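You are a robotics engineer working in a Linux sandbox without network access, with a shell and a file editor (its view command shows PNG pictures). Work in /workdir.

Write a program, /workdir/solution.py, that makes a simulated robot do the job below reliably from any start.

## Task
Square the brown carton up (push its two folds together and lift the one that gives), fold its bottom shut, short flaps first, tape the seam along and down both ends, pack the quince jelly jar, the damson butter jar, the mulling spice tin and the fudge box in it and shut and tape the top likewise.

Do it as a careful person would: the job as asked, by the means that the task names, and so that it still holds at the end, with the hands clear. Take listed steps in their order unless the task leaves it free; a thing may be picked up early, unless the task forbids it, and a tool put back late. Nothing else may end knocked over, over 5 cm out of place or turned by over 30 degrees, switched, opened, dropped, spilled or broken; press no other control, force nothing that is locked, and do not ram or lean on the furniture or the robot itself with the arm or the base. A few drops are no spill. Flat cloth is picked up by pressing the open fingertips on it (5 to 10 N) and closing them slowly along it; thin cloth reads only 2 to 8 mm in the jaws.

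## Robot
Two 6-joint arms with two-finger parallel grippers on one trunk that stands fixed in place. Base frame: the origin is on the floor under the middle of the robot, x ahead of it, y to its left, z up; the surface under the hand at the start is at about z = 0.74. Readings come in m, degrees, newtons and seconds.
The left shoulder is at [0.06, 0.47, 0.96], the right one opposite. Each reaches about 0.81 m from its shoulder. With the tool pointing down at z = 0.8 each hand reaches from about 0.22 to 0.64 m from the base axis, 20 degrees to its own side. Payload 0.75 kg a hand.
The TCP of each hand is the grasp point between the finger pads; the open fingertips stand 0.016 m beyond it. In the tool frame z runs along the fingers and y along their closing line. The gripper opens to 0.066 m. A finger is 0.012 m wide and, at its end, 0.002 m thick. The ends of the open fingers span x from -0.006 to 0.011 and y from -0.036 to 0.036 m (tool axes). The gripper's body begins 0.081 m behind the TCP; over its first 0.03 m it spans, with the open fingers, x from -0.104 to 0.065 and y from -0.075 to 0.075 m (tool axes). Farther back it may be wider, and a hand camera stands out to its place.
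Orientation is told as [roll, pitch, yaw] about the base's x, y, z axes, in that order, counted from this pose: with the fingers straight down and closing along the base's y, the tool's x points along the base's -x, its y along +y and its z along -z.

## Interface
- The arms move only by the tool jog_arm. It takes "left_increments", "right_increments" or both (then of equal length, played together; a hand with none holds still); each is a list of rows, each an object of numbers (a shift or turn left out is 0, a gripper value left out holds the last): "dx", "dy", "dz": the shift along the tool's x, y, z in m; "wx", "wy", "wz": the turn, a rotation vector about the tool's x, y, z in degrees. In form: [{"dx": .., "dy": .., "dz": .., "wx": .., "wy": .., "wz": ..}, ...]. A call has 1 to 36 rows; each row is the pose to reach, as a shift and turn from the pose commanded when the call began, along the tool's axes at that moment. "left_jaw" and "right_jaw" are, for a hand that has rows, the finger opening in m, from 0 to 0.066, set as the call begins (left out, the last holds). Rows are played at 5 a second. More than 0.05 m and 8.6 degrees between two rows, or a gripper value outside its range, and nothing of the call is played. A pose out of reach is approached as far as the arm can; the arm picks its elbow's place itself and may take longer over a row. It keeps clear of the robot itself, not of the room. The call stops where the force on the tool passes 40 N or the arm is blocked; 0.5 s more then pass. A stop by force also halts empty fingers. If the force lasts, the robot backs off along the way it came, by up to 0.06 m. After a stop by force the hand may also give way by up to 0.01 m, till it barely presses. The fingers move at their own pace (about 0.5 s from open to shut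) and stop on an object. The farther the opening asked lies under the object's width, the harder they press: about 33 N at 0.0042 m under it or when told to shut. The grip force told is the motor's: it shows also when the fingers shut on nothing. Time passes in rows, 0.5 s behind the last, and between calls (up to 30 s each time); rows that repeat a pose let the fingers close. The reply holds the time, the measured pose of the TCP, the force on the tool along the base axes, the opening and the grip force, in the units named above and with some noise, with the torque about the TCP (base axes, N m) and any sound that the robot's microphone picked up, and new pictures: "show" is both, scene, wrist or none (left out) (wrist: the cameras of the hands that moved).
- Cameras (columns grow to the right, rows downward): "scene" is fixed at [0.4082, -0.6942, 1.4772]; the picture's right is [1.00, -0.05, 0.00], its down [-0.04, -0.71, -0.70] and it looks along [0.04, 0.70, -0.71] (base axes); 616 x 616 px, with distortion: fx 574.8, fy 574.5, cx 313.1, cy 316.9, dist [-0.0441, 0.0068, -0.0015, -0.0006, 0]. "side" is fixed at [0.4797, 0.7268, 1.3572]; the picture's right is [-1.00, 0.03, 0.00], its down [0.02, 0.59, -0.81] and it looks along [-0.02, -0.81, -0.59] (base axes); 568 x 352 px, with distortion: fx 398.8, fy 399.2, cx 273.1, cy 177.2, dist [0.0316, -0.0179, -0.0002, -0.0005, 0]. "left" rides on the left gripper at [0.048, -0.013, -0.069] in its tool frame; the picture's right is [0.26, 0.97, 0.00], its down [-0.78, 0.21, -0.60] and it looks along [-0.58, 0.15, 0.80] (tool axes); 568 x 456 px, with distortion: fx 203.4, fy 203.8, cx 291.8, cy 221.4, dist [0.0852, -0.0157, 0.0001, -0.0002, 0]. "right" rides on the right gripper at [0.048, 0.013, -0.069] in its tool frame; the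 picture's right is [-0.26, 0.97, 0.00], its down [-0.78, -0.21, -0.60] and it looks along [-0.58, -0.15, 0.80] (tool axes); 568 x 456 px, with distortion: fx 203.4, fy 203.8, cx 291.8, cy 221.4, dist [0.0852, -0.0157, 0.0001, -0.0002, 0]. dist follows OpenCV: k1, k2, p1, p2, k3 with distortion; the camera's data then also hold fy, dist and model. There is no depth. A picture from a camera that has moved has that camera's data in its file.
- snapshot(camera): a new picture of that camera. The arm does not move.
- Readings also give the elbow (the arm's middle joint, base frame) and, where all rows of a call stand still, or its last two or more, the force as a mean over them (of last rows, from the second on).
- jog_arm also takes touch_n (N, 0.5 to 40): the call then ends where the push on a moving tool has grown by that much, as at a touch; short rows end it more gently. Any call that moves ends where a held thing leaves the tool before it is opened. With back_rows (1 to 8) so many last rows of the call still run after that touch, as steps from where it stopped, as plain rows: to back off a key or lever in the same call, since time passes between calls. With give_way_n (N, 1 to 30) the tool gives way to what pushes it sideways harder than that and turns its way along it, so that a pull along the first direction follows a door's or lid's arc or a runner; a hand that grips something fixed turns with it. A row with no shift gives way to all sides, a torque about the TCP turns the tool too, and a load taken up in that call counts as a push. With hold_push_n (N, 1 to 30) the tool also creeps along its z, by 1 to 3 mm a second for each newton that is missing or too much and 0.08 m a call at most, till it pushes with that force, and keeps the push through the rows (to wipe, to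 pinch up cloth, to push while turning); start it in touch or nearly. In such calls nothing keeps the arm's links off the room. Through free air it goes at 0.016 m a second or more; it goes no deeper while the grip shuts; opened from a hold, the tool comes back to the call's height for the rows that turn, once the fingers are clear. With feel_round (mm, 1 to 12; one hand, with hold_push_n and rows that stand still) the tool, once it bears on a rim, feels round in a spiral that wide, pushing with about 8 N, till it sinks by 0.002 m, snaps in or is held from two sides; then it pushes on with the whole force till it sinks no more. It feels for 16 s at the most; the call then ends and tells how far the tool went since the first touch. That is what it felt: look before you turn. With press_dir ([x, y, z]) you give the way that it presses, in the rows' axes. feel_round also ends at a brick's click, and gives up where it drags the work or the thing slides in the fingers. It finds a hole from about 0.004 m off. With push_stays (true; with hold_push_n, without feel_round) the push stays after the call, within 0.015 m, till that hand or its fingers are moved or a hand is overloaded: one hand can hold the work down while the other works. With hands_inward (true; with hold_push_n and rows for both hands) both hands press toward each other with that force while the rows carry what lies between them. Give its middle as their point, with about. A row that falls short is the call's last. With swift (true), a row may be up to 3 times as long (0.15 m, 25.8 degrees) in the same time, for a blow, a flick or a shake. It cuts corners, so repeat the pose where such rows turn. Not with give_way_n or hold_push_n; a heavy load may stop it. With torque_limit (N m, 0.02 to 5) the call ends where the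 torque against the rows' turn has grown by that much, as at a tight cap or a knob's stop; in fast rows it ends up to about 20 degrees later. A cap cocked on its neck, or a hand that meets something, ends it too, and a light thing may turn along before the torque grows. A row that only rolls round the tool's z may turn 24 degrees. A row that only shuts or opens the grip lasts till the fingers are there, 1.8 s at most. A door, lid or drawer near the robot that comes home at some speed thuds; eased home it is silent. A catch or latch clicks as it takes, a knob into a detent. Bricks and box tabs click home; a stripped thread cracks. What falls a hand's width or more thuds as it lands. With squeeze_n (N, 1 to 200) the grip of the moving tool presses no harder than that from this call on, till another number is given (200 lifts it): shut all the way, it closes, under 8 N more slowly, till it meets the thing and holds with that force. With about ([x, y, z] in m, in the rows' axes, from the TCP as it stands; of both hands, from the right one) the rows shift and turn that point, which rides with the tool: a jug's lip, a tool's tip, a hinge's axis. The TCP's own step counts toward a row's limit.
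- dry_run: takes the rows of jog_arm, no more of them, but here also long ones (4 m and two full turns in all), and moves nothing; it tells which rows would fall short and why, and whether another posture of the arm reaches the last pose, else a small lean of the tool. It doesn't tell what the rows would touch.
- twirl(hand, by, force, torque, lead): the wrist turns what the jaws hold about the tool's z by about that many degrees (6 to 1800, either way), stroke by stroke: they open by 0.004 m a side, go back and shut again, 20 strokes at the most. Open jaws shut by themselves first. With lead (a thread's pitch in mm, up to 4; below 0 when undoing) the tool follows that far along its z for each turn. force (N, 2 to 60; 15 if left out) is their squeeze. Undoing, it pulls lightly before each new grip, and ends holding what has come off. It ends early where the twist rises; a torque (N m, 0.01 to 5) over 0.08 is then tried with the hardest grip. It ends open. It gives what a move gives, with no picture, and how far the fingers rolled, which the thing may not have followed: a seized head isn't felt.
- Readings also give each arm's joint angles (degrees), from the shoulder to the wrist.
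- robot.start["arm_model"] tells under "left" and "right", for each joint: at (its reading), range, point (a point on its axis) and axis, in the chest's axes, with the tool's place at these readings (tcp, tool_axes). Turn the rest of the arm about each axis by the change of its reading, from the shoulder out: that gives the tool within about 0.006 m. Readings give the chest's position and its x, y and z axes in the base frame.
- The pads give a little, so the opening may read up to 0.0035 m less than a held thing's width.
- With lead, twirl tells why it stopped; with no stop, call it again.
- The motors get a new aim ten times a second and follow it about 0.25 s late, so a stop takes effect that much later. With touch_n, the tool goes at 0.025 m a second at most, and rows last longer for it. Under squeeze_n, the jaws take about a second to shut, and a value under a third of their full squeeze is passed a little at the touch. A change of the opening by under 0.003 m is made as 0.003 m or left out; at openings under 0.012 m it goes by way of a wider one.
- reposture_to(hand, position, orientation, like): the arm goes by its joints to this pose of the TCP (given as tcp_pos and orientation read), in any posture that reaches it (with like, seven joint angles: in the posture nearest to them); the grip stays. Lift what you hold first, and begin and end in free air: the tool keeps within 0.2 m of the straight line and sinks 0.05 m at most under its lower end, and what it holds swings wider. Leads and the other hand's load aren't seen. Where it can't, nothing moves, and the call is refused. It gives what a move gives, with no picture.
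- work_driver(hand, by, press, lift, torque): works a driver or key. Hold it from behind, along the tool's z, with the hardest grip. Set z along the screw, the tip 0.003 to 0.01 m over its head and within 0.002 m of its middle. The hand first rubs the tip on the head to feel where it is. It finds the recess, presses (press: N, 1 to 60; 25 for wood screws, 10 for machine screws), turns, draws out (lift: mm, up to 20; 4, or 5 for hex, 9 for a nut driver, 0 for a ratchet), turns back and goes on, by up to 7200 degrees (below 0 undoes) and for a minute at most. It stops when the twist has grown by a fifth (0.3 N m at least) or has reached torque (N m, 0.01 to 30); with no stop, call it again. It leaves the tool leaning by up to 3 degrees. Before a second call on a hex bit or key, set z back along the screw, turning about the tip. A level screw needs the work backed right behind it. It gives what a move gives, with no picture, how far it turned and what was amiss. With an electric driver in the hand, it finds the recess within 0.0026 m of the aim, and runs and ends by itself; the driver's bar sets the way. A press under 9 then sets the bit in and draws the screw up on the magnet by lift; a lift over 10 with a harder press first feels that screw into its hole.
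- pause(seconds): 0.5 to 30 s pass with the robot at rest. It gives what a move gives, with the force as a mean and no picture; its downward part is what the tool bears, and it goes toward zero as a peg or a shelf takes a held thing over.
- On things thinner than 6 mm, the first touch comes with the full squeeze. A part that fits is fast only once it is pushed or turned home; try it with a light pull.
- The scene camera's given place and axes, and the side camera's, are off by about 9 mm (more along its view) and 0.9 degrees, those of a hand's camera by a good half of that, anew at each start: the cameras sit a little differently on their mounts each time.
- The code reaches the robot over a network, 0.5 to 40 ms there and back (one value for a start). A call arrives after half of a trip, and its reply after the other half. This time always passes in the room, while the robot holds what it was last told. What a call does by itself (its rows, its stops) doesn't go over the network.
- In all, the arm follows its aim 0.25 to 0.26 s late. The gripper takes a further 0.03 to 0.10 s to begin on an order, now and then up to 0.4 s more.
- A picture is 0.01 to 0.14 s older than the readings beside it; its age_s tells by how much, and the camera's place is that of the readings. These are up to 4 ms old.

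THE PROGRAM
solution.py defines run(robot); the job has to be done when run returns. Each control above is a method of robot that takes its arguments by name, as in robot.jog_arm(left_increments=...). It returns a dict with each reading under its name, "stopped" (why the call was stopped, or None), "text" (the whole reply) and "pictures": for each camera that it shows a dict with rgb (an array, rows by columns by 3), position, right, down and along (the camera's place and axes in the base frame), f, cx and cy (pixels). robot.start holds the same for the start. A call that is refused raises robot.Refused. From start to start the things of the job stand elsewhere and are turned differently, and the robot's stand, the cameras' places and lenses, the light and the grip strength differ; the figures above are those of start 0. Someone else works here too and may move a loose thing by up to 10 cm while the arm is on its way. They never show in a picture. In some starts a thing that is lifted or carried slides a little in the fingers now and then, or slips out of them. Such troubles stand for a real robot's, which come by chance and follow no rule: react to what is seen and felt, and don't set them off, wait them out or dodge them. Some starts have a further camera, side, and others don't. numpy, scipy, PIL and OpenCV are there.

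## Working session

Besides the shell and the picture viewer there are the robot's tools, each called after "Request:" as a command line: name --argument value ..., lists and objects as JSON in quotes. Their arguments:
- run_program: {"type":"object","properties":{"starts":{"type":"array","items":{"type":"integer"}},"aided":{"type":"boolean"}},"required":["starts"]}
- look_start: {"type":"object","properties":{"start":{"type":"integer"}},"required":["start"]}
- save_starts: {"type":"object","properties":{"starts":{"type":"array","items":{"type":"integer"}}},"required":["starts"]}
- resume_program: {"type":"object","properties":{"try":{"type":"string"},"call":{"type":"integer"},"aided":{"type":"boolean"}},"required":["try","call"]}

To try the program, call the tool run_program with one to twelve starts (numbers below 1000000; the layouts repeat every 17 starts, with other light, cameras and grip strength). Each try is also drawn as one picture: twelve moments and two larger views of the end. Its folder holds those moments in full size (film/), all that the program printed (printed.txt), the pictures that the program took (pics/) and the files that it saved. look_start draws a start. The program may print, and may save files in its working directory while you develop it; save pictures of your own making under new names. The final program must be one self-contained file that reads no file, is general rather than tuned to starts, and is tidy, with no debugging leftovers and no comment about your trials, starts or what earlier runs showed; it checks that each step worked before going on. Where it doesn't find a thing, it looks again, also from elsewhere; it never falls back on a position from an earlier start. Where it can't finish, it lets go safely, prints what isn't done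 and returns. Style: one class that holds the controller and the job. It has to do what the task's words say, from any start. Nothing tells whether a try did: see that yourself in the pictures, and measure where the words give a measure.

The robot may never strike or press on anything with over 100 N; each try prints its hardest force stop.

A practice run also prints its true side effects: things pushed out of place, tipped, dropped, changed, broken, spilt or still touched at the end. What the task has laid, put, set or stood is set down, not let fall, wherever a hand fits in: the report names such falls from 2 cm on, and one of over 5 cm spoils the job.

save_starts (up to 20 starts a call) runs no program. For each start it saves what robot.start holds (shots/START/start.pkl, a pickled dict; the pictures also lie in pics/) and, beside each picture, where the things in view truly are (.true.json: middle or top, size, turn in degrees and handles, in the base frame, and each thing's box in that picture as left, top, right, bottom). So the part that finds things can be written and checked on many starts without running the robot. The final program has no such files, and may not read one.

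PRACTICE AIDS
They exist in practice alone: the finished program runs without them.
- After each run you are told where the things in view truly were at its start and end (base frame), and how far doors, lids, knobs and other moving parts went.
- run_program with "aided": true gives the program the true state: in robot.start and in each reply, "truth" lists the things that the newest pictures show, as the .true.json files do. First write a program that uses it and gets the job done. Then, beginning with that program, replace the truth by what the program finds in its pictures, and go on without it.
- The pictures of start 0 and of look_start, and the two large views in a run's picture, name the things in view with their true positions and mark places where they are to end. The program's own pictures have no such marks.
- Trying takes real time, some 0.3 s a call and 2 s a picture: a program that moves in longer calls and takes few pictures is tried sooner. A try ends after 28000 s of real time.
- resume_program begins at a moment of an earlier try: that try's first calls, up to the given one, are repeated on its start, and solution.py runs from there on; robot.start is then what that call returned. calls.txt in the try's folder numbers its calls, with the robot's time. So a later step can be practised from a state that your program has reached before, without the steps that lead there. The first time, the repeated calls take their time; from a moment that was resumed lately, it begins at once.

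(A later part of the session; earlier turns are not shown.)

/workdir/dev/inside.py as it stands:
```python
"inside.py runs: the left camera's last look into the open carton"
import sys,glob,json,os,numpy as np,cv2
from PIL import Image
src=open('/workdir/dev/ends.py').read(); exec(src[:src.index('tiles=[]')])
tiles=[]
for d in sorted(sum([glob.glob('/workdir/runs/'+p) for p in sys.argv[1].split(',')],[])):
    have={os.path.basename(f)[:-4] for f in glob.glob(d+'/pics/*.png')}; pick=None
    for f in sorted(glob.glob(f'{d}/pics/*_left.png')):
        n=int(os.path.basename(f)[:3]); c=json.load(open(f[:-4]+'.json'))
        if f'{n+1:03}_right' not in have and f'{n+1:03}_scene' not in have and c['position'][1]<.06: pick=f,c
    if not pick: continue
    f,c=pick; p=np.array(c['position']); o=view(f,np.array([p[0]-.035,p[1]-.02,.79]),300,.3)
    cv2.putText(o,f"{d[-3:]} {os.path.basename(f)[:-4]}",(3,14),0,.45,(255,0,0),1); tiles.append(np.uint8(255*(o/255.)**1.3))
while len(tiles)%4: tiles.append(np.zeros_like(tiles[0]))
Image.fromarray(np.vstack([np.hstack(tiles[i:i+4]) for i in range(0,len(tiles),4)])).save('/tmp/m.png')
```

View /tmp/m.png

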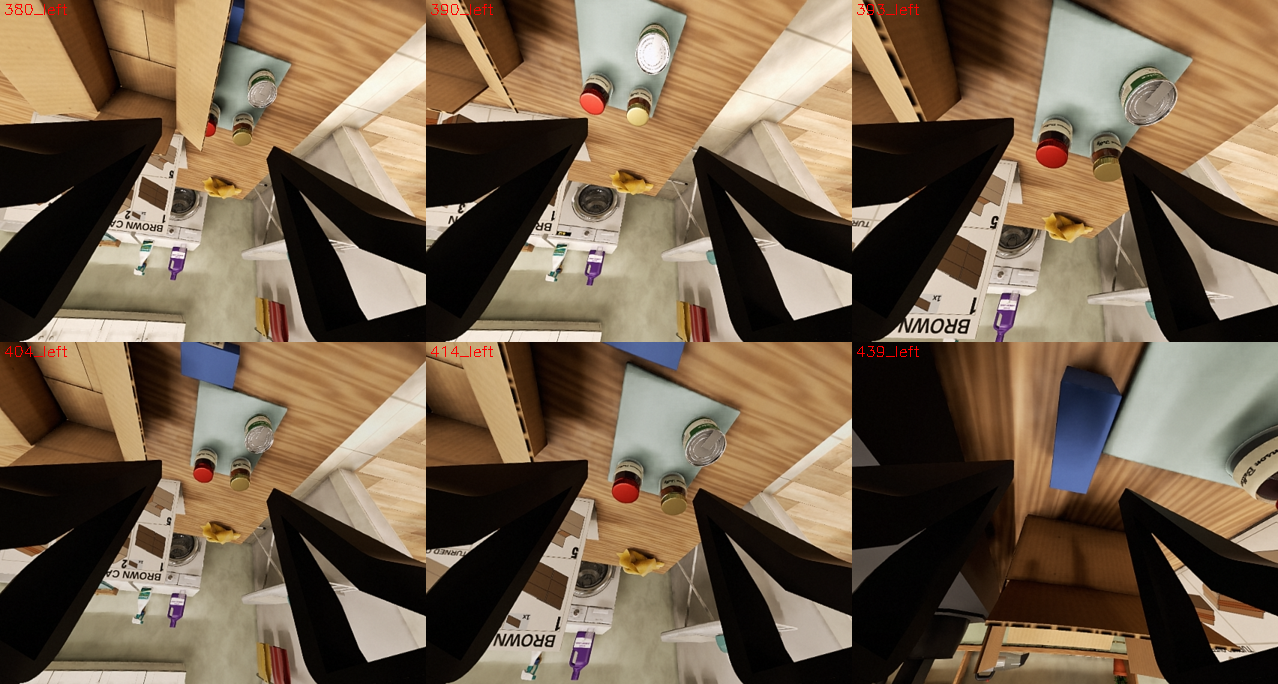

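```bash
cd /workdir/src; sed -n '/^def warmth/,$p' a_eyes.py | cut -c1-125
```

```text
def warmth(rgb):
    """Hue (0 is red, 1 yellow) and saturation of warm colours."""
    red, green, blue = np.moveaxis(rgb, -1, 0)
    return (green - blue + 2) / np.maximum(red - blue + 4, 1), (red - blue) / (red + 8)


def exposure_gain(picture):
    """The factor that brings a dark camera's view of the table to the usual brightness."""
    rgb = cv2.blur(picture['rgb'].astype(np.float32), (3, 3))
    hue, saturation = warmth(rgb)
    wood = (np.abs(hue - 0.57) < 0.22) & (saturation > 0.27) & (rgb[..., 0] > 24)
    return float(np.clip(120 / np.percentile(rgb[wood][:, 2], 75), 1, 2)) if wood.mean() > 0.02 else 1.0


def prepare(picture, gain, fixed):
    """A picture without distortion, with maps of brightness, hue, saturation, card colour and what is not robot.

    Card turns pale yellow where it is overexposed, and the fixed cameras see the arms' lit faces.
    """
    focal, middle = vec(picture['f'], picture.get('fy', picture['f'])), vec(picture['cx'], picture['cy'])
    lens = np.array([[focal[0], 0, middle[0]], [0, focal[1], middle[1]], [0, 0, 1]])
    rgb = cv2.undistort(np.ascontiguousarray(picture['rgb']), lens, np.array(picture.get('dist', np.zeros(5)), float))
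    rgb = cv2.GaussianBlur(np.minimum(gain * rgb.astype(np.float32), 255), (0, 0), 0.7)
    soft = cv2.GaussianBlur(rgb, (0, 0), 1.0)
    red, (hue, saturation) = soft[..., 0], warmth(soft)
    wood = (np.abs(hue - 0.55) < 0.25) & (saturation > 0.15) & (red > 90)
    card = (hue > 0.35) & ((hue < 0.79) | (red > 246)) & (saturation > 0.27 - 0.13 * above(red, 190, 56)) & (red > 24)
    grey = max(100, np.median(soft[card][:, 2])) if fixed and card.any() else 100
    robot = ((red < grey) & (saturation < 0.3) & (saturation > -0.7)) | (red < 24)
    robot = cv2.dilate(cv2.morphologyEx(robot.astype(np.uint8), cv2.MORPH_OPEN, np.ones((7, 7))), np.ones((7, 7)))
    shades = np.log(rgb + 14) @ np.float32([[0.33, 1, 1], [0.34, -2, 0], [0.33, 1, -1]])
    left, _, right = np.linalg.svd(np.array([picture['right'], picture['down'], picture['along']], float).T)
    return {'rgb': rgb, 'focal': focal, 'middle': middle,
            'camera': (np.array(picture['position'], float), left @ right),
            'maps': np.dstack([shades, card, 1 - robot]).astype(np.float32),
            'wood': (np.median(hue[wood]), np.median(saturation[wood])) if wood.any() else (0.57, 0.4)}


def outline_places():
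    """Short pieces of a plate's outline, the hinge first: start, end and a point inside, in parts of its sides."""
    ring = np.array([[0, 0], [1, 0], [1, 1], [0, 1], [0, 0]], float)
    return np.array([[p + (q - p) * (k + part) / count + depth * vec(p[1] - q[1], q[0] - p[0])
                      for part, depth in ((0.1, 0), (0.9, 0), (0.5, 0.05))]
                     for p, q, count in zip(ring, ring[1:], (7, 3, 7, 3)) for k in range(count)])


OUTLINE = outline_places()


def edge_pieces(plates, eye=None):
    """The outlines' pieces in space, on the faces that are turned to the eye."""
    spans, corner = plates[:, [1, 3]] - plates[:, :1], plates[:, 0]
    if eye is not None:
        normal = unit(np.cross(spans[:, 0], spans[:, 1]))
        facing = np.sum(normal * unit(eye - plates.mean(axis=1)), axis=1)
        corner = corner + 0.0017 * normal * np.tanh(8 * facing)[:, None]
    return (corner[:, None, None] + OUTLINE @ spans[:, None]).reshape(-1, 3, 3)


def pieces_in_view(view, camera, pieces, plates, margin):
    """The pieces' pixels and depths, and which of them the camera can see past the plates."""
    pixels, depth = project(view, camera, pieces)
    size = vec(*view['rgb'].shape[1::-1])
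    seen = ((depth.min(axis=1) > 0.04) & np.all(np.abs(pixels[:, 2] - size / 2) < size / 2 + margin, axis=1)
            & (np.linalg.norm(pixels[:, 0] - pixels[:, 1], axis=1) > 3))
    seen[seen] = ~hidden(pieces[seen, :2].mean(axis=1), camera[0], plates)
    return pixels, depth[:, 2], seen


def edge_odds(view, pixels, reach):
    """For each piece and each shift across it, in pixels: how much more likely a card edge is there than by chance."""
    along = pixels[:, 1] - pixels[:, 0]
    across = unit(along[:, ::-1] * vec(-1, 1))
    across *= np.where(np.sum(across * (pixels[:, 2] - pixels[:, 0]), axis=1) < 0, -1, 1)[:, None]
    grid = (pixels[:, None, None, 0] + np.linspace(0, 1, 7)[:, None, None] * along[:, None, None]
            + np.arange(-reach, reach + 1)[:, None] * across[:, None, None]).astype(np.float32)
    flat = grid.reshape(len(grid), -1, 2)
    samples = np.dstack([cv2.remap(view['maps'][..., part], flat, None, cv2.INTER_LINEAR)
                         for part in (slice(3), slice(3, 5))])
    profile = samples.reshape(*grid.shape[:3], 5).mean(axis=1)
    shades, card, known = profile[..., :3], profile[..., 3], np.clip(4 * profile[..., 4] - 3, 0, 1)
    slope, curve = (gaussian_filter1d(shades, 1.0, axis=1, order=order) for order in (1, 2))
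    energy = slope ** 2 + 1.7 * curve ** 2
    noise = np.median(energy, axis=1, keepdims=True) + vec(0.003, 0.002, 0.003) ** 2
    strength = np.sum(energy / noise, axis=2)
    peak = strength / maximum_filter1d(strength + 1e-6, 7, axis=1)
    edge = strength ** 1.5 / (strength ** 1.5 + 25 ** 1.5) * peak ** 2
    card = maximum_filter1d(card, 5, axis=1, origin=-2)
    edge *= card * known
    clutter = gaussian_filter1d(edge, 15, axis=1) + 0.04
    return across, known * (0.2 + 0.2 * card + 0.65 * edge / clutter) + 1 - known


def pick(table, shifts):
    middle = table.shape[1] // 2
    return table[np.arange(len(table)), np.clip(np.rint(shifts).astype(int) + middle, 0, 2 * middle)]


def best_shift(gain, odds, rng, draws=2500):
    """Searches for the standard normal z under which the pieces, shifted by gain @ z, lie best on edges."""
    _, sizes, ways = np.linalg.svd(gain, full_matrices=False)
    sizes, ways = sizes[:14] / np.sqrt(len(gain)), ways[:14]
    gain, trials = gain @ ways.T, rng.normal(size=(3 * draws, len(ways)))
    trials[0] = 0
    for blur in np.geomspace(np.clip(sizes[0] / 3.5, 1.6, 7), 1.6, 5):
        table = np.log(gaussian_filter1d(odds, blur, axis=1)).astype(np.float32)
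        scores = np.sqrt(blur / 1.6) * pick(table, trials @ gain.T).sum(axis=1) - np.sum(trials ** 2, axis=1)
        order = np.argsort(-scores)[:40]
        best = trials[order]
        trials = best[rng.integers(len(best), size=draws)]
        trials += rng.normal(size=trials.shape) * np.minimum(0.5, 0.6 * blur / (sizes + 1e-9)) * rng.random((draws, 1))
        trials[:len(best)] = best
    return best[0] @ ways


def nearest_edges(odds, shifts, blur):
    """Where the edges nearest to the shifted pieces lie, and how sure each is."""
    offsets = np.arange(odds.shape[1]) - odds.shape[1] // 2
    kernel = np.exp(-0.5 * ((offsets - shifts[:, None]) / blur) ** 2) / (2.5 * blur)
    weights = kernel * np.maximum(odds - 1, 0)
    mass = weights.sum(axis=1) + 1e-9
    return weights @ offsets / mass, mass / (mass + 0.7)


def find_corner(bright, pixels):
    """The pixel near pixels[0] where a dark wedge, with sides toward the other two pixels, ends; and its contrast."""
    grid = np.mgrid[-14:15, -14:15].T
    near = np.linalg.norm(grid, axis=2) < 14.5
    inside = np.all(grid @ np.linalg.inv(pixels[1:] - pixels[0]) >= 0, axis=2)
    rim = near & ~inside & (cv2.dilate(np.uint8(inside), np.ones((11, 11))) > 0)
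    score = cv2.filter2D(np.clip(bright, 50, 130), -1, rim / rim.sum() - (inside & near) / (inside & near).sum())
    column, row = pixels[0].astype(int) - 40
    _, contrast, _, place = cv2.minMaxLoc(score[row:row + 81, column:column + 81])
    return vec(column, row) + place, contrast


def first_doubt():
    """The covariance of the state before anything is seen; the joints' errors partly cancel at the fingers."""
    ties = np.eye(6)
    for first, second, tie in ((0, 3, -0.8), (1, 2, -0.55), (2, 4, -0.45)):
        ties[first, second] = ties[second, first] = tie
    joints = vec(1.1, 0.55, 0.65, 3.0, 1.5, 2.0)
    doubt = np.zeros((STATE_SIZE, STATE_SIZE))
    for name in CAMERAS:
        hand = name in HANDS
        doubt[MOUNT[name], MOUNT[name]] = np.diag(np.repeat((0.0045, 0.4) if hand else (0.007, 0.6), 3) ** 2)
        doubt[JOINTS[name], JOINTS[name]] = hand * ties * np.outer(joints, joints)
    return doubt


def plan_view(view, camera, middle, reach, cell):
    """The picture as seen from straight above, for things at the height of `middle`; rows run along y."""
    steps = np.arange(-round(reach / cell), round(reach / cell) + 1) * cell
    pixels, depth = project(view, camera, middle + np.dstack([*np.meshgrid(steps, steps), np.zeros((len(steps),) * 2)]))
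    pixels = np.where(depth[..., None] > 0.03, pixels, -9).astype(np.float32)
    return [cv2.remap(image, pixels, None, cv2.INTER_LINEAR) for image in (view['rgb'], view['maps'][..., 4])]


def above(value, least, span):
    return np.clip((value - least) / span, 0, 1)


def tints(rgb, wood):
    """How much each pixel is of each of the things' colours, from 0 to 1, given the table's hue and saturation."""
    (red, green, blue), (hue, saturation) = np.moveaxis(rgb, -1, 0), warmth(rgb)
    yellower, deeper, glare = hue - wood[0], saturation - wood[1], above(rgb.min(axis=-1), 205, 25)
    scarlet = above(0.25, hue, 0.1) * above(saturation, 0.45, 0.15) * above(red, 25, 20)
    pale = np.maximum(above(-deeper, 0.05, 0.08) * above(red - green, -6, 10) * above(red, 50, 30), glare)
    return {'red': above(0.38, hue, 0.12) * above(saturation, 0.15, 0.15) * above(red, 25, 20),
            'gold': np.maximum(above(yellower + 0.6 * deeper, 0.05, 0.08) * above(yellower, -0.01, 0.04)
                               * above(1.25, hue, 0.2) * above(saturation, 0.1, 0.12), 0.7 * glare),
            'scarlet': scarlet, 'steel': pale,
            'jam': np.maximum(above(-yellower, 0.05, 0.08) * above(saturation, 0.05, 0.1) * (1 - scarlet), pale),
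            'blue': above(blue - red, 15, 25) * above(blue - green, 5, 20),
            'white': above(rgb.min(axis=-1) / (rgb.max(axis=-1) + 8), 0.65, 0.15) * above(red, 90, 50), None: 0 * red}


def edge_field(image, floor):
    """The edges' directions as doubled angles, of length 1 where they are much stronger than the floor."""
    down, right = (np.atleast_3d(slope) for slope in np.gradient(image, axis=(0, 1)))
    power = np.sum(right ** 2 + down ** 2, axis=2, keepdims=True) + floor ** 2
    return np.dstack([np.sum(right ** 2 - down ** 2, axis=2), np.sum(2 * right * down, axis=2)]) / power


def disc(radius, u=0.0, v=0.0):
    return np.array([(u + radius * cos(angle), v + radius * sin(angle)) for angle in range(0, 360, 10)])


def oblong(first, last, half_width, v=0.0):
    return np.array([(first, v - half_width), (last, v - half_width), (last, v + half_width), (first, v + half_width)])


def template(outline, size, cell):
    """Weights for the colour inside an outline against that round it, and for edges along it."""
    corners = np.int32(16 * (outline / cell + size))
    mask = cv2.fillPoly(np.zeros((2 * size + 1,) * 2, np.uint8), [corners], 255, cv2.LINE_AA, 4) / 255
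    rim = cv2.dilate(mask, np.ones((2 * round(0.006 / cell) + 1,) * 2)) - mask
    edges = edge_field(cv2.GaussianBlur(mask, (0, 0), 0.8), 0.3)
    colour = mask / mask.sum() - 0.7 * rim / rim.sum()
    return np.float32(np.dstack([colour, 1.5 * edges / np.linalg.norm(edges, axis=2).sum()]))


# The things from above: height, outline and colour of their tops
SHAPES = {'fudge box': [(BOARD + 0.036, oblong(-0.0255, 0.0255, 0.0385), 'blue'),
                        (BOARD + 0.036, oblong(-0.021, 0.021, 0.0155), 'white')],
          'spice tin': [(BOARD + 0.05, disc(0.0255), 'steel')],
          'quince jar': [(BOARD + 0.072, disc(0.0222), 'gold')],
          'damson jar': [(BOARD + 0.072, disc(0.0222), 'red')],
          **{FALLEN[name]: [(BOARD + 0.027, oblong(-0.0222, 0.0222, 0.007, 0.029), lid),
                            (BOARD + 0.027, oblong(-0.026, 0.026, 0.024, -0.011), 'jam')]
             for name, lid in (('quince jar', 'gold'), ('damson jar', 'scarlet'))},
          'tape gun': [(TABLE + 0.056, disc(0.036, 0.0345, 0.009), 'red'),
                       (TABLE + 0.054, disc(0.053, 0.0345, 0.009), None),
                       (TABLE + 0.043, oblong(-0.142, -0.018, 0.011, -0.0165), 'red')]}

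YAWS = {'fudge box': np.arange(0, 180, 12.0), 'tape gun': np.arange(-66, 67, 6.0),
        **dict.fromkeys(FALLEN.values(), np.arange(0, 360, 12.0))}

# The gun as the hand's own camera sees it: the hub's face, the head end of the handle and arcs of the roll's two rims
GUN_PARTS = [np.c_[disc(0.036, 0.0345, 0.009), np.full(36, 0.027)],
             np.array([(u, -0.0165 + side * (0.011 - bevel), w)
                       for u, bevel in ((-0.085, 0), (-0.021, 0), (-0.018, 0.003))
                       for side in (-1, 1) for w in (0.014 - bevel, -0.02)]),
             np.array([[(0.0345 + 0.051 * cos(angle), 0.009 + 0.051 * sin(angle), w)
                        for angle in np.linspace(first, first + 65, 31)]
                       for w, first in ((0.026, 150), (-0.023, 130))])]
```

```bash
cd /workdir; cmp solution.py dev/final_v92.py && echo same; wc -l solution.py; diff -rq src src_v92; cd dev; python3 ends.py "093_start53[6-9],093_start54[01]" near,top; cp /tmp/m.png /tmp/m1.png; python3 ends.py "093_start54[2-7]" near,top; cp /tmp/m.png /tmp/m2.png; python3 inside.py "093_*"; cp /tmp/m.png /tmp/m3.png
```

```text
same
1967 solution.py
```

View /tmp/m1.png

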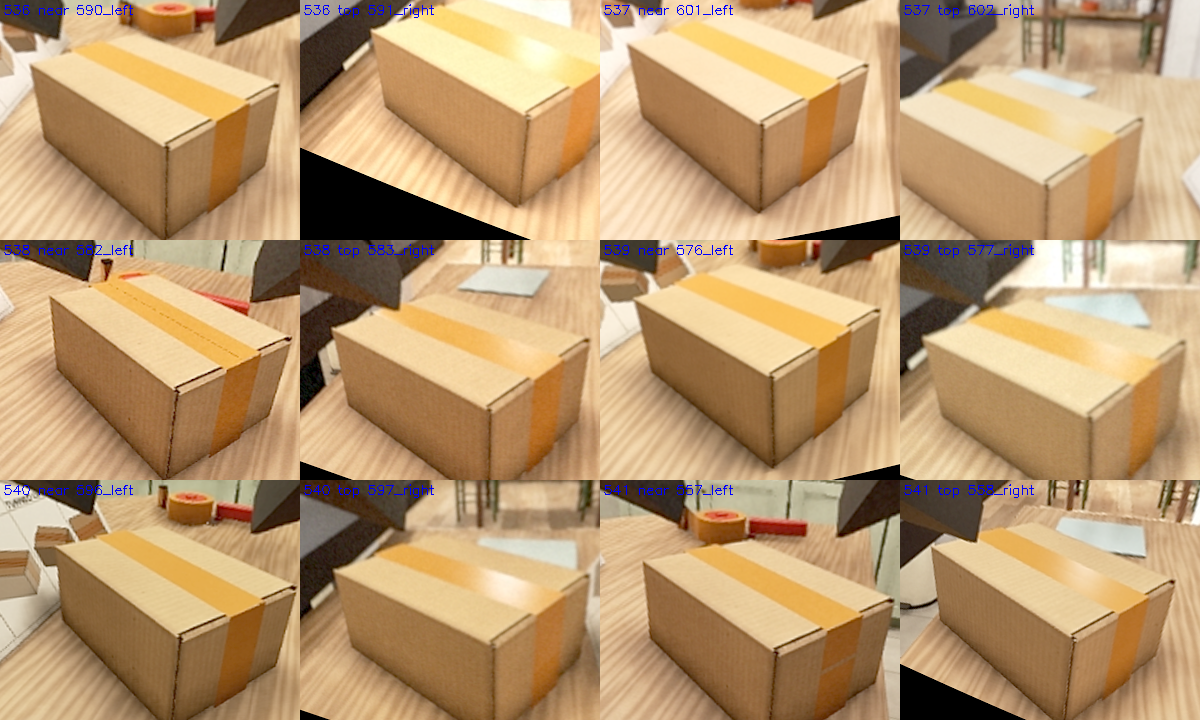

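View /tmp/m2.png

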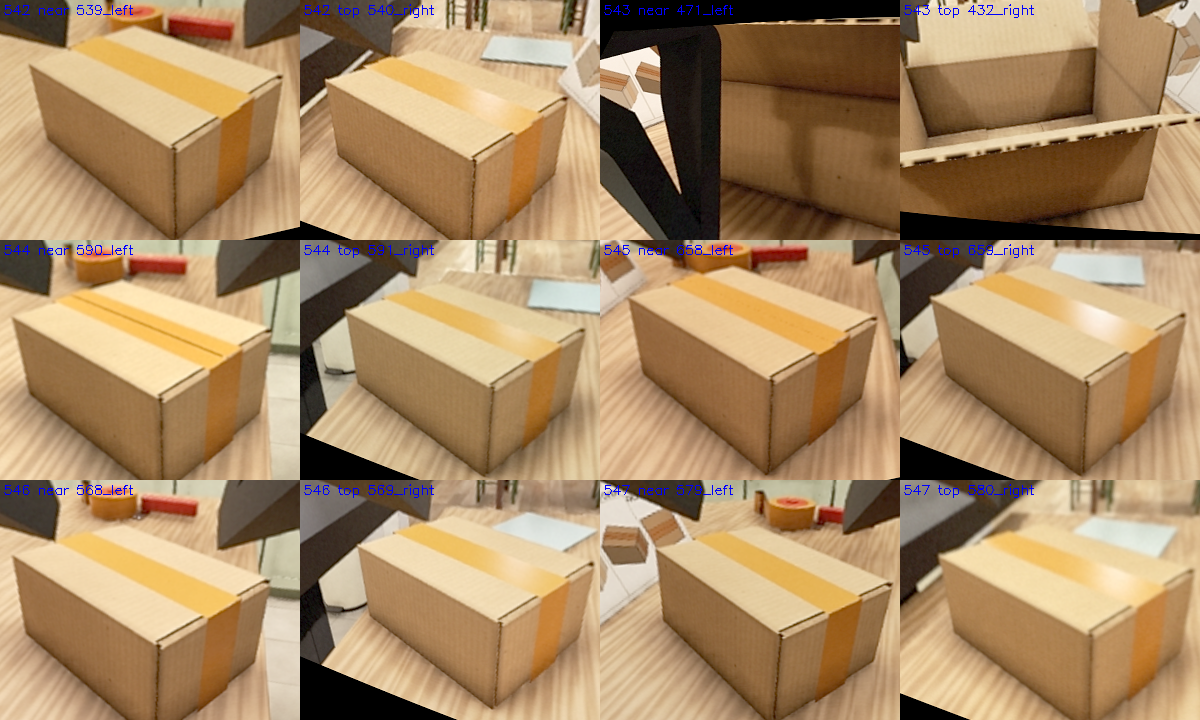

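View /tmp/m3.png

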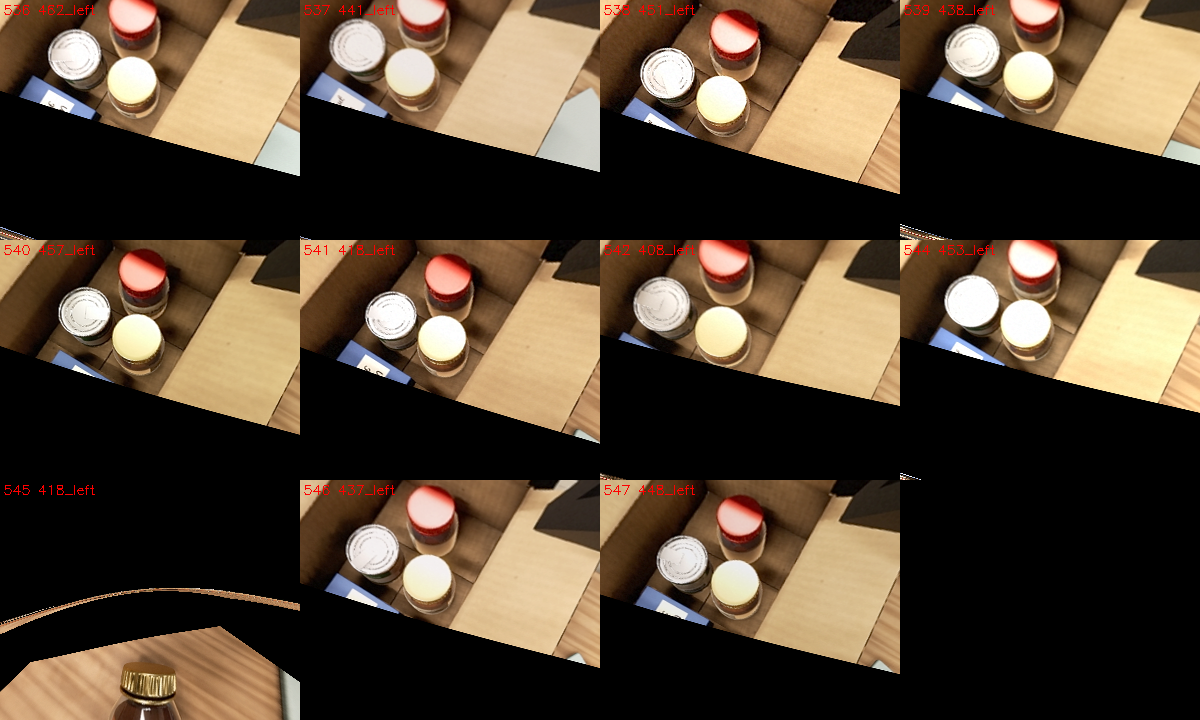

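```bash
cd /workdir/dev; cat inside.py | head -40; d=$(ls -d /workdir/*/093_start545* 2>/dev/null | head -1); echo $d; ls /workdir | head -30
```

```text
"inside.py runs: the left camera's last look into the open carton"
import sys,glob,json,os,numpy as np,cv2
from PIL import Image
src=open('/workdir/dev/ends.py').read(); exec(src[:src.index('tiles=[]')])
tiles=[]
for d in sorted(sum([glob.glob('/workdir/runs/'+p) for p in sys.argv[1].split(',')],[])):
    have={os.path.basename(f)[:-4] for f in glob.glob(d+'/pics/*.png')}; pick=None
    for f in sorted(glob.glob(f'{d}/pics/*_left.png')):
        n=int(os.path.basename(f)[:3]); c=json.load(open(f[:-4]+'.json'))
        if f'{n+1:03}_right' not in have and f'{n+1:03}_scene' not in have and c['position'][1]<.06: pick=f,c
    if not pick: continue
    f,c=pick; p=np.array(c['position']); o=view(f,np.array([p[0]-.035,p[1]-.02,.79]),300,.3)
    cv2.putText(o,f"{d[-3:]} {os.path.basename(f)[:-4]}",(3,14),0,.45,(255,0,0),1); tiles.append(np.uint8(255*(o/255.)**1.3))
while len(tiles)%4: tiles.append(np.zeros_like(tiles[0]))
Image.fromarray(np.vstack([np.hstack(tiles[i:i+4]) for i in range(0,len(tiles),4)])).save('/tmp/m.png')
/workdir/runs/093_start545
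__pycache__
dev
pics
runs
shots
solution.py
src
src_v59
src_v61
src_v62
src_v63
src_v74
src_v81
src_v84
src_v92
start0
```

```bash
cd /workdir/src; grep -n "    def " d_job.py c_sight.py | head -150
```

```text
d_job.py:4:    def flat(self, along, across, height):
d_job.py:9:    def opening(self):
d_job.py:13:    def at(self, a, b, h):
d_job.py:16:    def on_flap(self, side, angle, radius, along=0.0):
d_job.py:22:    def lookout(self, hand):
d_job.py:30:    def attempt(self, action):
d_job.py:39:    def retry(self, action, recover, tries=3):
d_job.py:47:    def back_off(self, hand):
d_job.py:54:    def way_off(self, hand):
d_job.py:60:    def stand_back(self):
d_job.py:66:    def survey(self):
d_job.py:86:    def room_to_goods(self):
d_job.py:89:    def centre_carton(self):
d_job.py:107:    def leave_flat_carton(self):
d_job.py:111:    def square_up(self):
d_job.py:127:    def push_folds(self, left_height, right_height):
d_job.py:132:        def beside(height):
d_job.py:171:    def raise_walls(self):
d_job.py:179:        def shift(angle):
d_job.py:182:        def right_pose(angle):
d_job.py:190:        def left_pose(angle):
d_job.py:196:        def spring_back(angle):
d_job.py:216:    def on_roof(self, along, tilt, height):
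d_job.py:221:    def lift_tube(self):
d_job.py:230:    def leave_tube(self):
d_job.py:238:    def stand_up(self):
d_job.py:245:        def hanging(azimuth, height):
d_job.py:265:    def shear_square(self):
d_job.py:281:    def shut_flaps(self):
d_job.py:282:        def fold_all():
d_job.py:292:    def leave_flaps(self):
d_job.py:303:    def fold_short_flaps(self):
d_job.py:307:        def far(angle):
d_job.py:314:        def near(angle):
d_job.py:337:    def free_right_fingers(self):
d_job.py:341:    def pinch(self, angle, back=0.0, height=0.0):
d_job.py:346:    def push(self, hand, angle):
d_job.py:356:    def on_left_flap(self, angle):
d_job.py:359:    def fold_left_flap(self):
d_job.py:368:    def meet_left_flap(self):
d_job.py:382:    def fold_right_flap(self):
d_job.py:395:    def hold_seam(self):
d_job.py:399:        def push(angle):
d_job.py:420:    def check_shut(self):
d_job.py:431:    def gun_grip(self, droop, height=0.0):
d_job.py:438:    def gun_pose(self, a, h, tilt, b=0.0, yaw=0):
d_job.py:445:    def roller(self):
d_job.py:450:    def find_gun(self):
d_job.py:453:    def over_gun(self):
d_job.py:457:    def suit_gun_to_wrist(self):
d_job.py:466:    def take_gun(self):
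d_job.py:480:    def fetch_gun(self):
d_job.py:483:    def drop_gun_grip(self):
d_job.py:490:    def lay_gun_down(self):
d_job.py:498:    def put_gun_back(self):
d_job.py:503:    def lay_tape(self):
d_job.py:510:    def stroke(self):
d_job.py:521:    def lift_gun(self, **other_hand):
d_job.py:528:    def break_off_stroke(self):
d_job.py:535:    def on_far_wall(self, a, h, tilt):
d_job.py:538:    def tape_far_wall(self):
d_job.py:551:    def tape_seam(self):
d_job.py:570:    def hold_beside_seam(self):
d_job.py:580:    def on_near_wall(self, a, h, tilt=64):
d_job.py:584:    def tape_near_wall(self):
d_job.py:608:    def steer_roller(self, h, shift=0.0):
d_job.py:614:    def cut_tape(self):
d_job.py:621:    def end_view(self, hand):
d_job.py:626:    def strip_is_whole(self, depth):
d_job.py:637:    def check_tape(self):
d_job.py:649:    def clamp(self, hand, gap, h, pitch, spin, roll=0.0):
d_job.py:655:    def both(self, poses_of):
d_job.py:658:    def squeeze(self, lag):
d_job.py:669:    def carry(self, place, turn, poses_of, parts):
d_job.py:678:    def turn_over(self):
d_job.py:686:    def slide_to_lane(self):
d_job.py:701:    def roll_over(self):
d_job.py:703:        def pose(hand, h, pitch, roll=0.0):
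d_job.py:721:    def spread_flaps(self):
d_job.py:723:        def inside(hand, angle, height=0.0):
d_job.py:743:    def shift_sideways(self, least, most):
d_job.py:756:    def nearest_goods(self):
d_job.py:759:    def finger_room(self, name, azimuth, offset):
d_job.py:769:    def toward(self, name):
d_job.py:772:    def choose_grasp(self, name):
d_job.py:779:        def worth(option):
d_job.py:786:    def grasp_pose(self, name, tilt, height):
d_job.py:797:    def hover(self, name, tilt):
d_job.py:802:    def pick(self, name, tilt):
d_job.py:816:    def place(self, name, a, b, azimuth, tilt, tip):
d_job.py:817:        def pose(a, b, lift):
d_job.py:841:    def stand_jar_up(self, name):
d_job.py:843:        def pose(axes, height):
d_job.py:846:        def put(axes, height):
d_job.py:867:    def check_held(self, name):
d_job.py:872:    def pack(self, name, a, b, azimuth, tilt, tip=0.0):
d_job.py:874:        def pick_and_place():
d_job.py:886:    def look_over_goods(self):
d_job.py:902:    def after_tow(self, way):
d_job.py:909:    def miss_of_top_place(self, place):
d_job.py:913:    def slide_to_top_place(self):
d_job.py:915:        def corner(inset, h):
d_job.py:929:    def steps(self):
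d_job.py:930:        def patient(step):
d_job.py:942:    def set_down(self, hand):
d_job.py:957:    def let_go(self):
c_sight.py:4:    def init_sight(self):
c_sight.py:13:    def view_of(self, name, picture):
c_sight.py:19:    def shoot(self, *names):
c_sight.py:23:    def camera(self, view, state=None):
c_sight.py:30:    def believe(self, state, doubt):
c_sight.py:38:    def calibrate_mount(self, views):
c_sight.py:45:        def pixels(error):
c_sight.py:60:    def plates(self, state):
c_sight.py:72:    def telling_pieces(self, state):
c_sight.py:79:    def measure(self, views, state, root, wide):
c_sight.py:112:    def scan_flaps(self, views, state):
c_sight.py:133:    def fit_carton(self, views, state, doubt):
c_sight.py:157:    def expectation(self, spread, still=False):
c_sight.py:169:    def fit_one_by_one(self, views, state, doubt):
c_sight.py:179:    def expect(self, side, angle, doubt):
c_sight.py:182:    def see_carton(self, shift=0.012, turn=5, shear=2.5, views=None, still=False, search=False):
c_sight.py:184:        def attempt(fit, widen, centre):
c_sight.py:208:    def arms_known(self, views):
c_sight.py:211:    def look_twice(self, see, name):
c_sight.py:224:    def find_carton(self, **spread):
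c_sight.py:227:    def locate(self, views, name, near, reach, yaws, cell):
c_sight.py:248:    def refine(self, views, name, place, yaw):
c_sight.py:253:    def match_goods(self, views, names, near, reach):
c_sight.py:255:        def worth(choice):
c_sight.py:265:    def see_goods(self, views):
c_sight.py:271:    def middle_of_goods(self):
c_sight.py:274:    def update_goods(self, views, least):
c_sight.py:280:    def see_jar(self, views, name):
c_sight.py:290:    def see_good(self, name):
c_sight.py:298:    def keep_in_sight(self, name):
c_sight.py:305:    def see_packed(self, name, a, b):
c_sight.py:310:    def tape_tint(self, view, places):
c_sight.py:318:    def see_gun(self, near, reach):
c_sight.py:326:    def see_gun_in_hand(self):
c_sight.py:334:        def cost(z):
c_sight.py:344:        def search(start, size):
```

```bash
cd /workdir/src; sed -n 28,60p d_job.py; echo ...; sed -n 754,975p d_job.py
```

```text
    # ---------------------------------------------------------------- the job

    def attempt(self, action):
        """Runs an action and tells whether it went through."""
        try:
            action()
        except RuntimeError as trouble:
            print('Trying again, as', trouble)
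            return False
        return True

    def retry(self, action, recover, tries=3):
        """Runs an action; after trouble it recovers and begins again."""
        for _ in range(tries - 1):
            if self.attempt(action):
                return
            recover()
        action()

    def back_off(self, hand):
        """Takes a hand straight up from the work; it opens first unless it holds something."""
        if not self.held[hand]:
            self.grip(hand, OPEN, squeeze_n=200)
        pose = self.pose(hand)
        self.move(**{hand: raised(pose, np.clip(0.96 - pose[0][2], 0.02, 0.14))})

    def way_off(self, hand):
        """A hand's way off the standing carton: back along its fingers and up over the flaps."""
        point, axes = self.pose(hand)
        point = point - 0.02 * axes[:, 2]
        return [(point, axes), (vec(*point[:2], max(point[2], self.rim + 0.11)), axes)]

    def stand_back(self):
...
        self.find_carton(shear=1)

    def nearest_goods(self):
        return min(place[1] for place, _ in self.goods.values())

    def finger_room(self, name, azimuth, offset):
        """The least gap between the other goods and the open fingers, which widen toward the hand."""
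        gaps = [0.02]
        for other in self.goods.keys() - {name}:
            rise = GOODS[other] - GOODS[name] + GRIP_DEPTH[name]
            along, across = (self.goods[other][0] - self.goods[name][0]) @ rot_z(azimuth)[:2, :2]
            beyond = np.abs((along - offset + 0.2 * rise, across)) - vec(0.007, 0.036) - rise * vec(0.34, 0.466)
            gaps.append(np.linalg.norm(np.maximum(beyond, 0)) - 0.0255)
        return min(gaps)

    def toward(self, name):
        return np.degrees(np.arctan2(*(self.goods[name][0] - SHOULDER['left'][:2])[::-1]))

    def choose_grasp(self, name):
        """The fingers' azimuth, and their offset along it: a box that stands close to others is taken off centre."""
        toward, yaw = self.toward(name), self.goods[name][1]
        turns = [turn for turn in (yaw - toward + vec(90, 270)) % 360 - 180 if abs(turn) < 150]
        options = product(turns if name in YAWS else range(-60, 61, 15),
                          (-0.022, -0.012, 0.0, 0.01, 0.02, 0.028) if name == 'fudge box' else (0.0,))

        def worth(option):
            room = self.finger_room(name, toward + option[0], option[1])
            return room + 3 * min(room - 0.006, 0) - 0.00015 * abs(option[0]) - 0.7 * abs(option[1])

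        turn, offset = max(options, key=worth)
        return toward + turn, offset

    def grasp_pose(self, name, tilt, height):
        """The hand at a height over its grip; it leans outward as far as the arm needs to reach there."""
        azimuth, offset = self.grasp
        point = vec(*self.goods[name][0], BOARD + GOODS[name] - GRIP_DEPTH[name] + height)
        point += offset * rot_z(azimuth)[:, 0]
        for outward in np.arange(0, 15 + 100 * height):
            axes = lean(self.toward(name), outward, aim(azimuth, tilt))
            if np.linalg.norm(point - WRIST_TO_TIP * axes[:, 2] - SHOULDER['left']) < WRIST_REACH:
                break
        return point, axes

    def hover(self, name, tilt):
        self.shift_sideways(-1, self.goods[name][0][1] - 0.21)
        self.grasp = self.choose_grasp(name)
        self.move(left=self.grasp_pose(name, tilt, 0.13), left_jaw=OPEN, swing=True)

    def pick(self, name, tilt):
        """Comes down over the thing with a look at each height, and feels its way for the last of it."""
        self.hover(name, tilt)
        self.look_twice(lambda: self.see_good(name), name)
        self.hover(name, tilt)
        for height in (0.06, 0.034):
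            self.move(left=self.grasp_pose(name, tilt, height))
            self.keep_in_sight(name)
        self.move(left=self.grasp_pose(name, tilt, 0.018), step=0.008)
        if self.feel({'left': vec(0, 0, -0.003)}, 6):
            raise RuntimeError(f'the fingers do not get round the {name}')
        self.take('left', name, 0.036, 0.06, hold=4, squeeze_n=12 if name == 'fudge box' else 200)
        self.move(left=self.grasp_pose(name, tilt, 0.2 - GOODS[name]))

    def place(self, name, a, b, azimuth, tilt, tip):
        def pose(a, b, lift):
            axes = lean(self.turn, tip * np.clip((0.14 - lift) / 0.05, 0, 1), aim(self.turn + azimuth, tilt))
            height = FLOOR - self.rim + GOODS[name] - GRIP_DEPTH[name] + 0.026 * sin(tip) + lift
            return self.at(a, b, height), lean(self.turn - 90, np.interp(lift, (0.02, 0.1), (0, 10)), axes)

        b += max(0, -0.012 - self.grasp[1])  # keeps a box that is held off centre clear of the right wall
        lane = SHOULDER['left'][1] - np.sqrt(0.595 ** 2 - (self.centre[0] - 0.06) ** 2)
        self.shift_sideways(lane - 0.008, lane + 0.012)
        self.check_held(name)
        self.move(left=[pose(0, 0.2, 0.185), pose(0, 0.14, 0.185)], swing=True)
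        self.find_carton(shift=0.005, turn=2, shear=1)
        way = [pose(a * 0.3, 0.055, 0.165), pose(a * 0.6, b * 0.4 + 0.01, 0.105), pose(a, b, 0.05)]
        self.move(left=way, step=0.02)
        self.move(left=pose(a, b, 0.004), step=0.012)
        self.check_held(name)
        if self.lag('left')[2] > 0.017:
            raise RuntimeError(f'the {name} does not go down to the floor of the carton')
        self.release('left', 0.063)
        self.move(left=way[::-1])
        self.look_twice(lambda: self.see_packed(name, a, b + self.grasp[1]), name)
        del self.goods[name]
        self.move(left=pose(0, 0.14, 0.185))
        self.find_carton(shift=0.005, turn=2, shear=1)

    def stand_jar_up(self, name):
        """Lays a fallen jar in the middle of the board, takes it again aslant and rolls the wrist till it stands."""
        def pose(axes, height):
            return vec(*self.board, BOARD + height) + TCP_TO_TIP * axes[:, 2], axes

        def put(axes, height):
            self.move(left=pose(axes, height + 0.1), swing=True)
            self.move(left=pose(axes, height + 0.014), step=0.015)
            self.check_held(fallen)
            self.feel({'left': vec(0, 0, -0.004)}, 8)
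            self.release('left', OPEN)

        fallen = FALLEN[name]
        self.shift_sideways(-1, min(self.board[1], self.goods[fallen][0][1]) - 0.26)
        self.pick(fallen, 6)
        lid_ahead = sin(self.grasp[0] - self.goods[fallen][1]) > 0
        before, after = (aim(-90, 50), aim(-90, 40, 180))[::-1 if lid_ahead else 1]
        put(aim(90 if lid_ahead else -90, 6), 0.027)
        self.goods[fallen] = self.board, 0.0
        self.move(left=pose(before, 0.028))
        self.take('left', fallen, 0.036, 0.06, hold=4)
        self.move(left=pose(before, 0.12))
        put(after, 0.036)
        self.goods[name] = self.goods.pop(fallen)
        self.move(left=[(pose(after, 0.045)[0] - 0.06 * after[:, 2], after), pose(after, 0.2)])

    def check_held(self, name):
        if self.held['left'] != name or self.width('left') < 0.036:
            self.held['left'] = None
            raise RuntimeError(f'the {name} slipped out of the fingers')

    def pack(self, name, a, b, azimuth, tilt, tip=0.0):
        """Sets a thing down at a, b, the fingers tilted toward an azimuth and tipped toward the far wall."""
        def pick_and_place():
            if FALLEN.get(name) in self.goods:
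                for other in FALLEN.keys() & self.goods.keys():
                    self.pack(other, *PACKING[other])
                self.stand_jar_up(name)
            if name in self.goods:
                if not self.held['left']:
                    self.pick(name, tilt)
                self.place(name, a, b, azimuth, tilt, tip)

        self.retry(pick_and_place, self.look_over_goods, 5)

    def look_over_goods(self):
        """Takes the left hand off; if it is empty, it finds the goods afresh from further back and from two sides."""
        if self.held['left'] in FALLEN.values():
            self.set_down('left')
        self.back_off('left')
        if self.goods and not self.held['left']:
            views = []
            for shift in ((-0.13, -0.04), (-0.08, 0.04)):
                self.move(left=(vec(*self.middle_of_goods() + shift, 1.02), aim(0, 18)), swing=True)
                views += self.shoot('left')
            views += self.shoot('scene', 'side')
            for name, fallen in FALLEN.items():
                if name in self.goods or fallen in self.goods:
                    self.see_jar(views, name)
            self.update_goods(views, 0.5)

    def after_tow(self, way):
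        """The carton's centre and turn after its far right corner has been pulled along a straight way."""
        corner, turn = vec(0.106, -0.071, 0), self.turn
        for _ in range(10):
            turn += np.degrees(np.cross(rot_z(turn) @ corner, way / 10)[2] / 0.023)
        return (self.at(*corner) + way - rot_z(turn) @ corner)[:2], turn

    def miss_of_top_place(self, place):
        (centre, turn), (best_centre, best_turn) = place, self.top_place
        return np.linalg.norm(np.r_[(centre - best_centre) / vec(0.01, 0.02), (turn - best_turn) / 3])

    def slide_to_top_place(self):
        """Tows the carton by its far right corner to where its top can be taped; it turns as it trails."""
        def corner(inset, h):
            return self.at(0.102 - inset, inset - 0.068, h), aim(self.turn + 20, 18, -20)

        if self.miss_of_top_place((self.centre, self.turn)) < 3:
            return
        self.move(right=corner(0.025, 0.09), right_jaw=0.0, left=(self.at(-0.03, 0.22, 0.18), aim(-70, 35)), swing=True)
        self.find_carton(shift=0.005, turn=2, shear=1)
        self.move(right=[corner(0.02, 0.04), corner(0.015, -0.025), corner(0, -0.025)])
        self.centre, self.turn = min((self.after_tow(vec(x, y, 0)) for x in np.arange(-0.04, 0.08, 0.005)
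                                      for y in np.arange(-0.2, -0.015, 0.005)), key=self.miss_of_top_place)
        self.move(right=corner(-0.004, -0.025), step=0.012)
        self.move(right=[corner(0.015, -0.025), corner(0.025, 0.1)])
        self.find_carton(shift=0.015, turn=8, shear=1)

    def steps(self):
        def patient(step):
            return partial(self.retry, step, self.stand_back)

        taping = [('fetch the tape gun', self.fetch_gun), ('tape the seam', self.lay_tape),
                  ('put the gun back', self.put_gun_back), ('check the tape', self.check_tape)]
        packing = [(f'pack the {name}', partial(self.pack, name, *place)) for name, place in PACKING.items()]
        return [('find the things', self.survey), ('square the carton up', self.square_up),
                ('stand it bottom up', self.stand_up), ('fold the bottom shut', self.shut_flaps), *taping,
                ('turn it over', patient(self.turn_over)), ('spread the top flaps', patient(self.spread_flaps)),
                *packing, ('slide the carton', patient(self.slide_to_top_place)),
                ('fold the top shut', self.shut_flaps), *taping]

    def set_down(self, hand):
        """Puts down what a hand holds: the gun and the goods where they came from, the carton where it is."""
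        name = self.held[hand]
        if name == 'tape gun':
            if self.gun_lifted and abs(self.roller()[1]) < 0.1:
                self.lift_gun()
            self.lay_gun_down()
        elif name in GOODS:
            self.back_off(hand)
            self.move(**{hand: raised(self.taken_at[hand], 0.16)}, swing=True)
            self.move(**{hand: raised(self.taken_at[hand], 0.002)}, step=0.015)
        elif name == 'carton':
            self.feel({hand: vec(0, 0, -0.008)}, 20)
        self.held[hand] = None

    def let_go(self):
        for hand in HANDS[::-1]:
            try:
                self.set_down(hand)
                self.back_off(hand)
            except RuntimeError as trouble:
                print(f'The {hand} hand is not clear, as {trouble}.')
```

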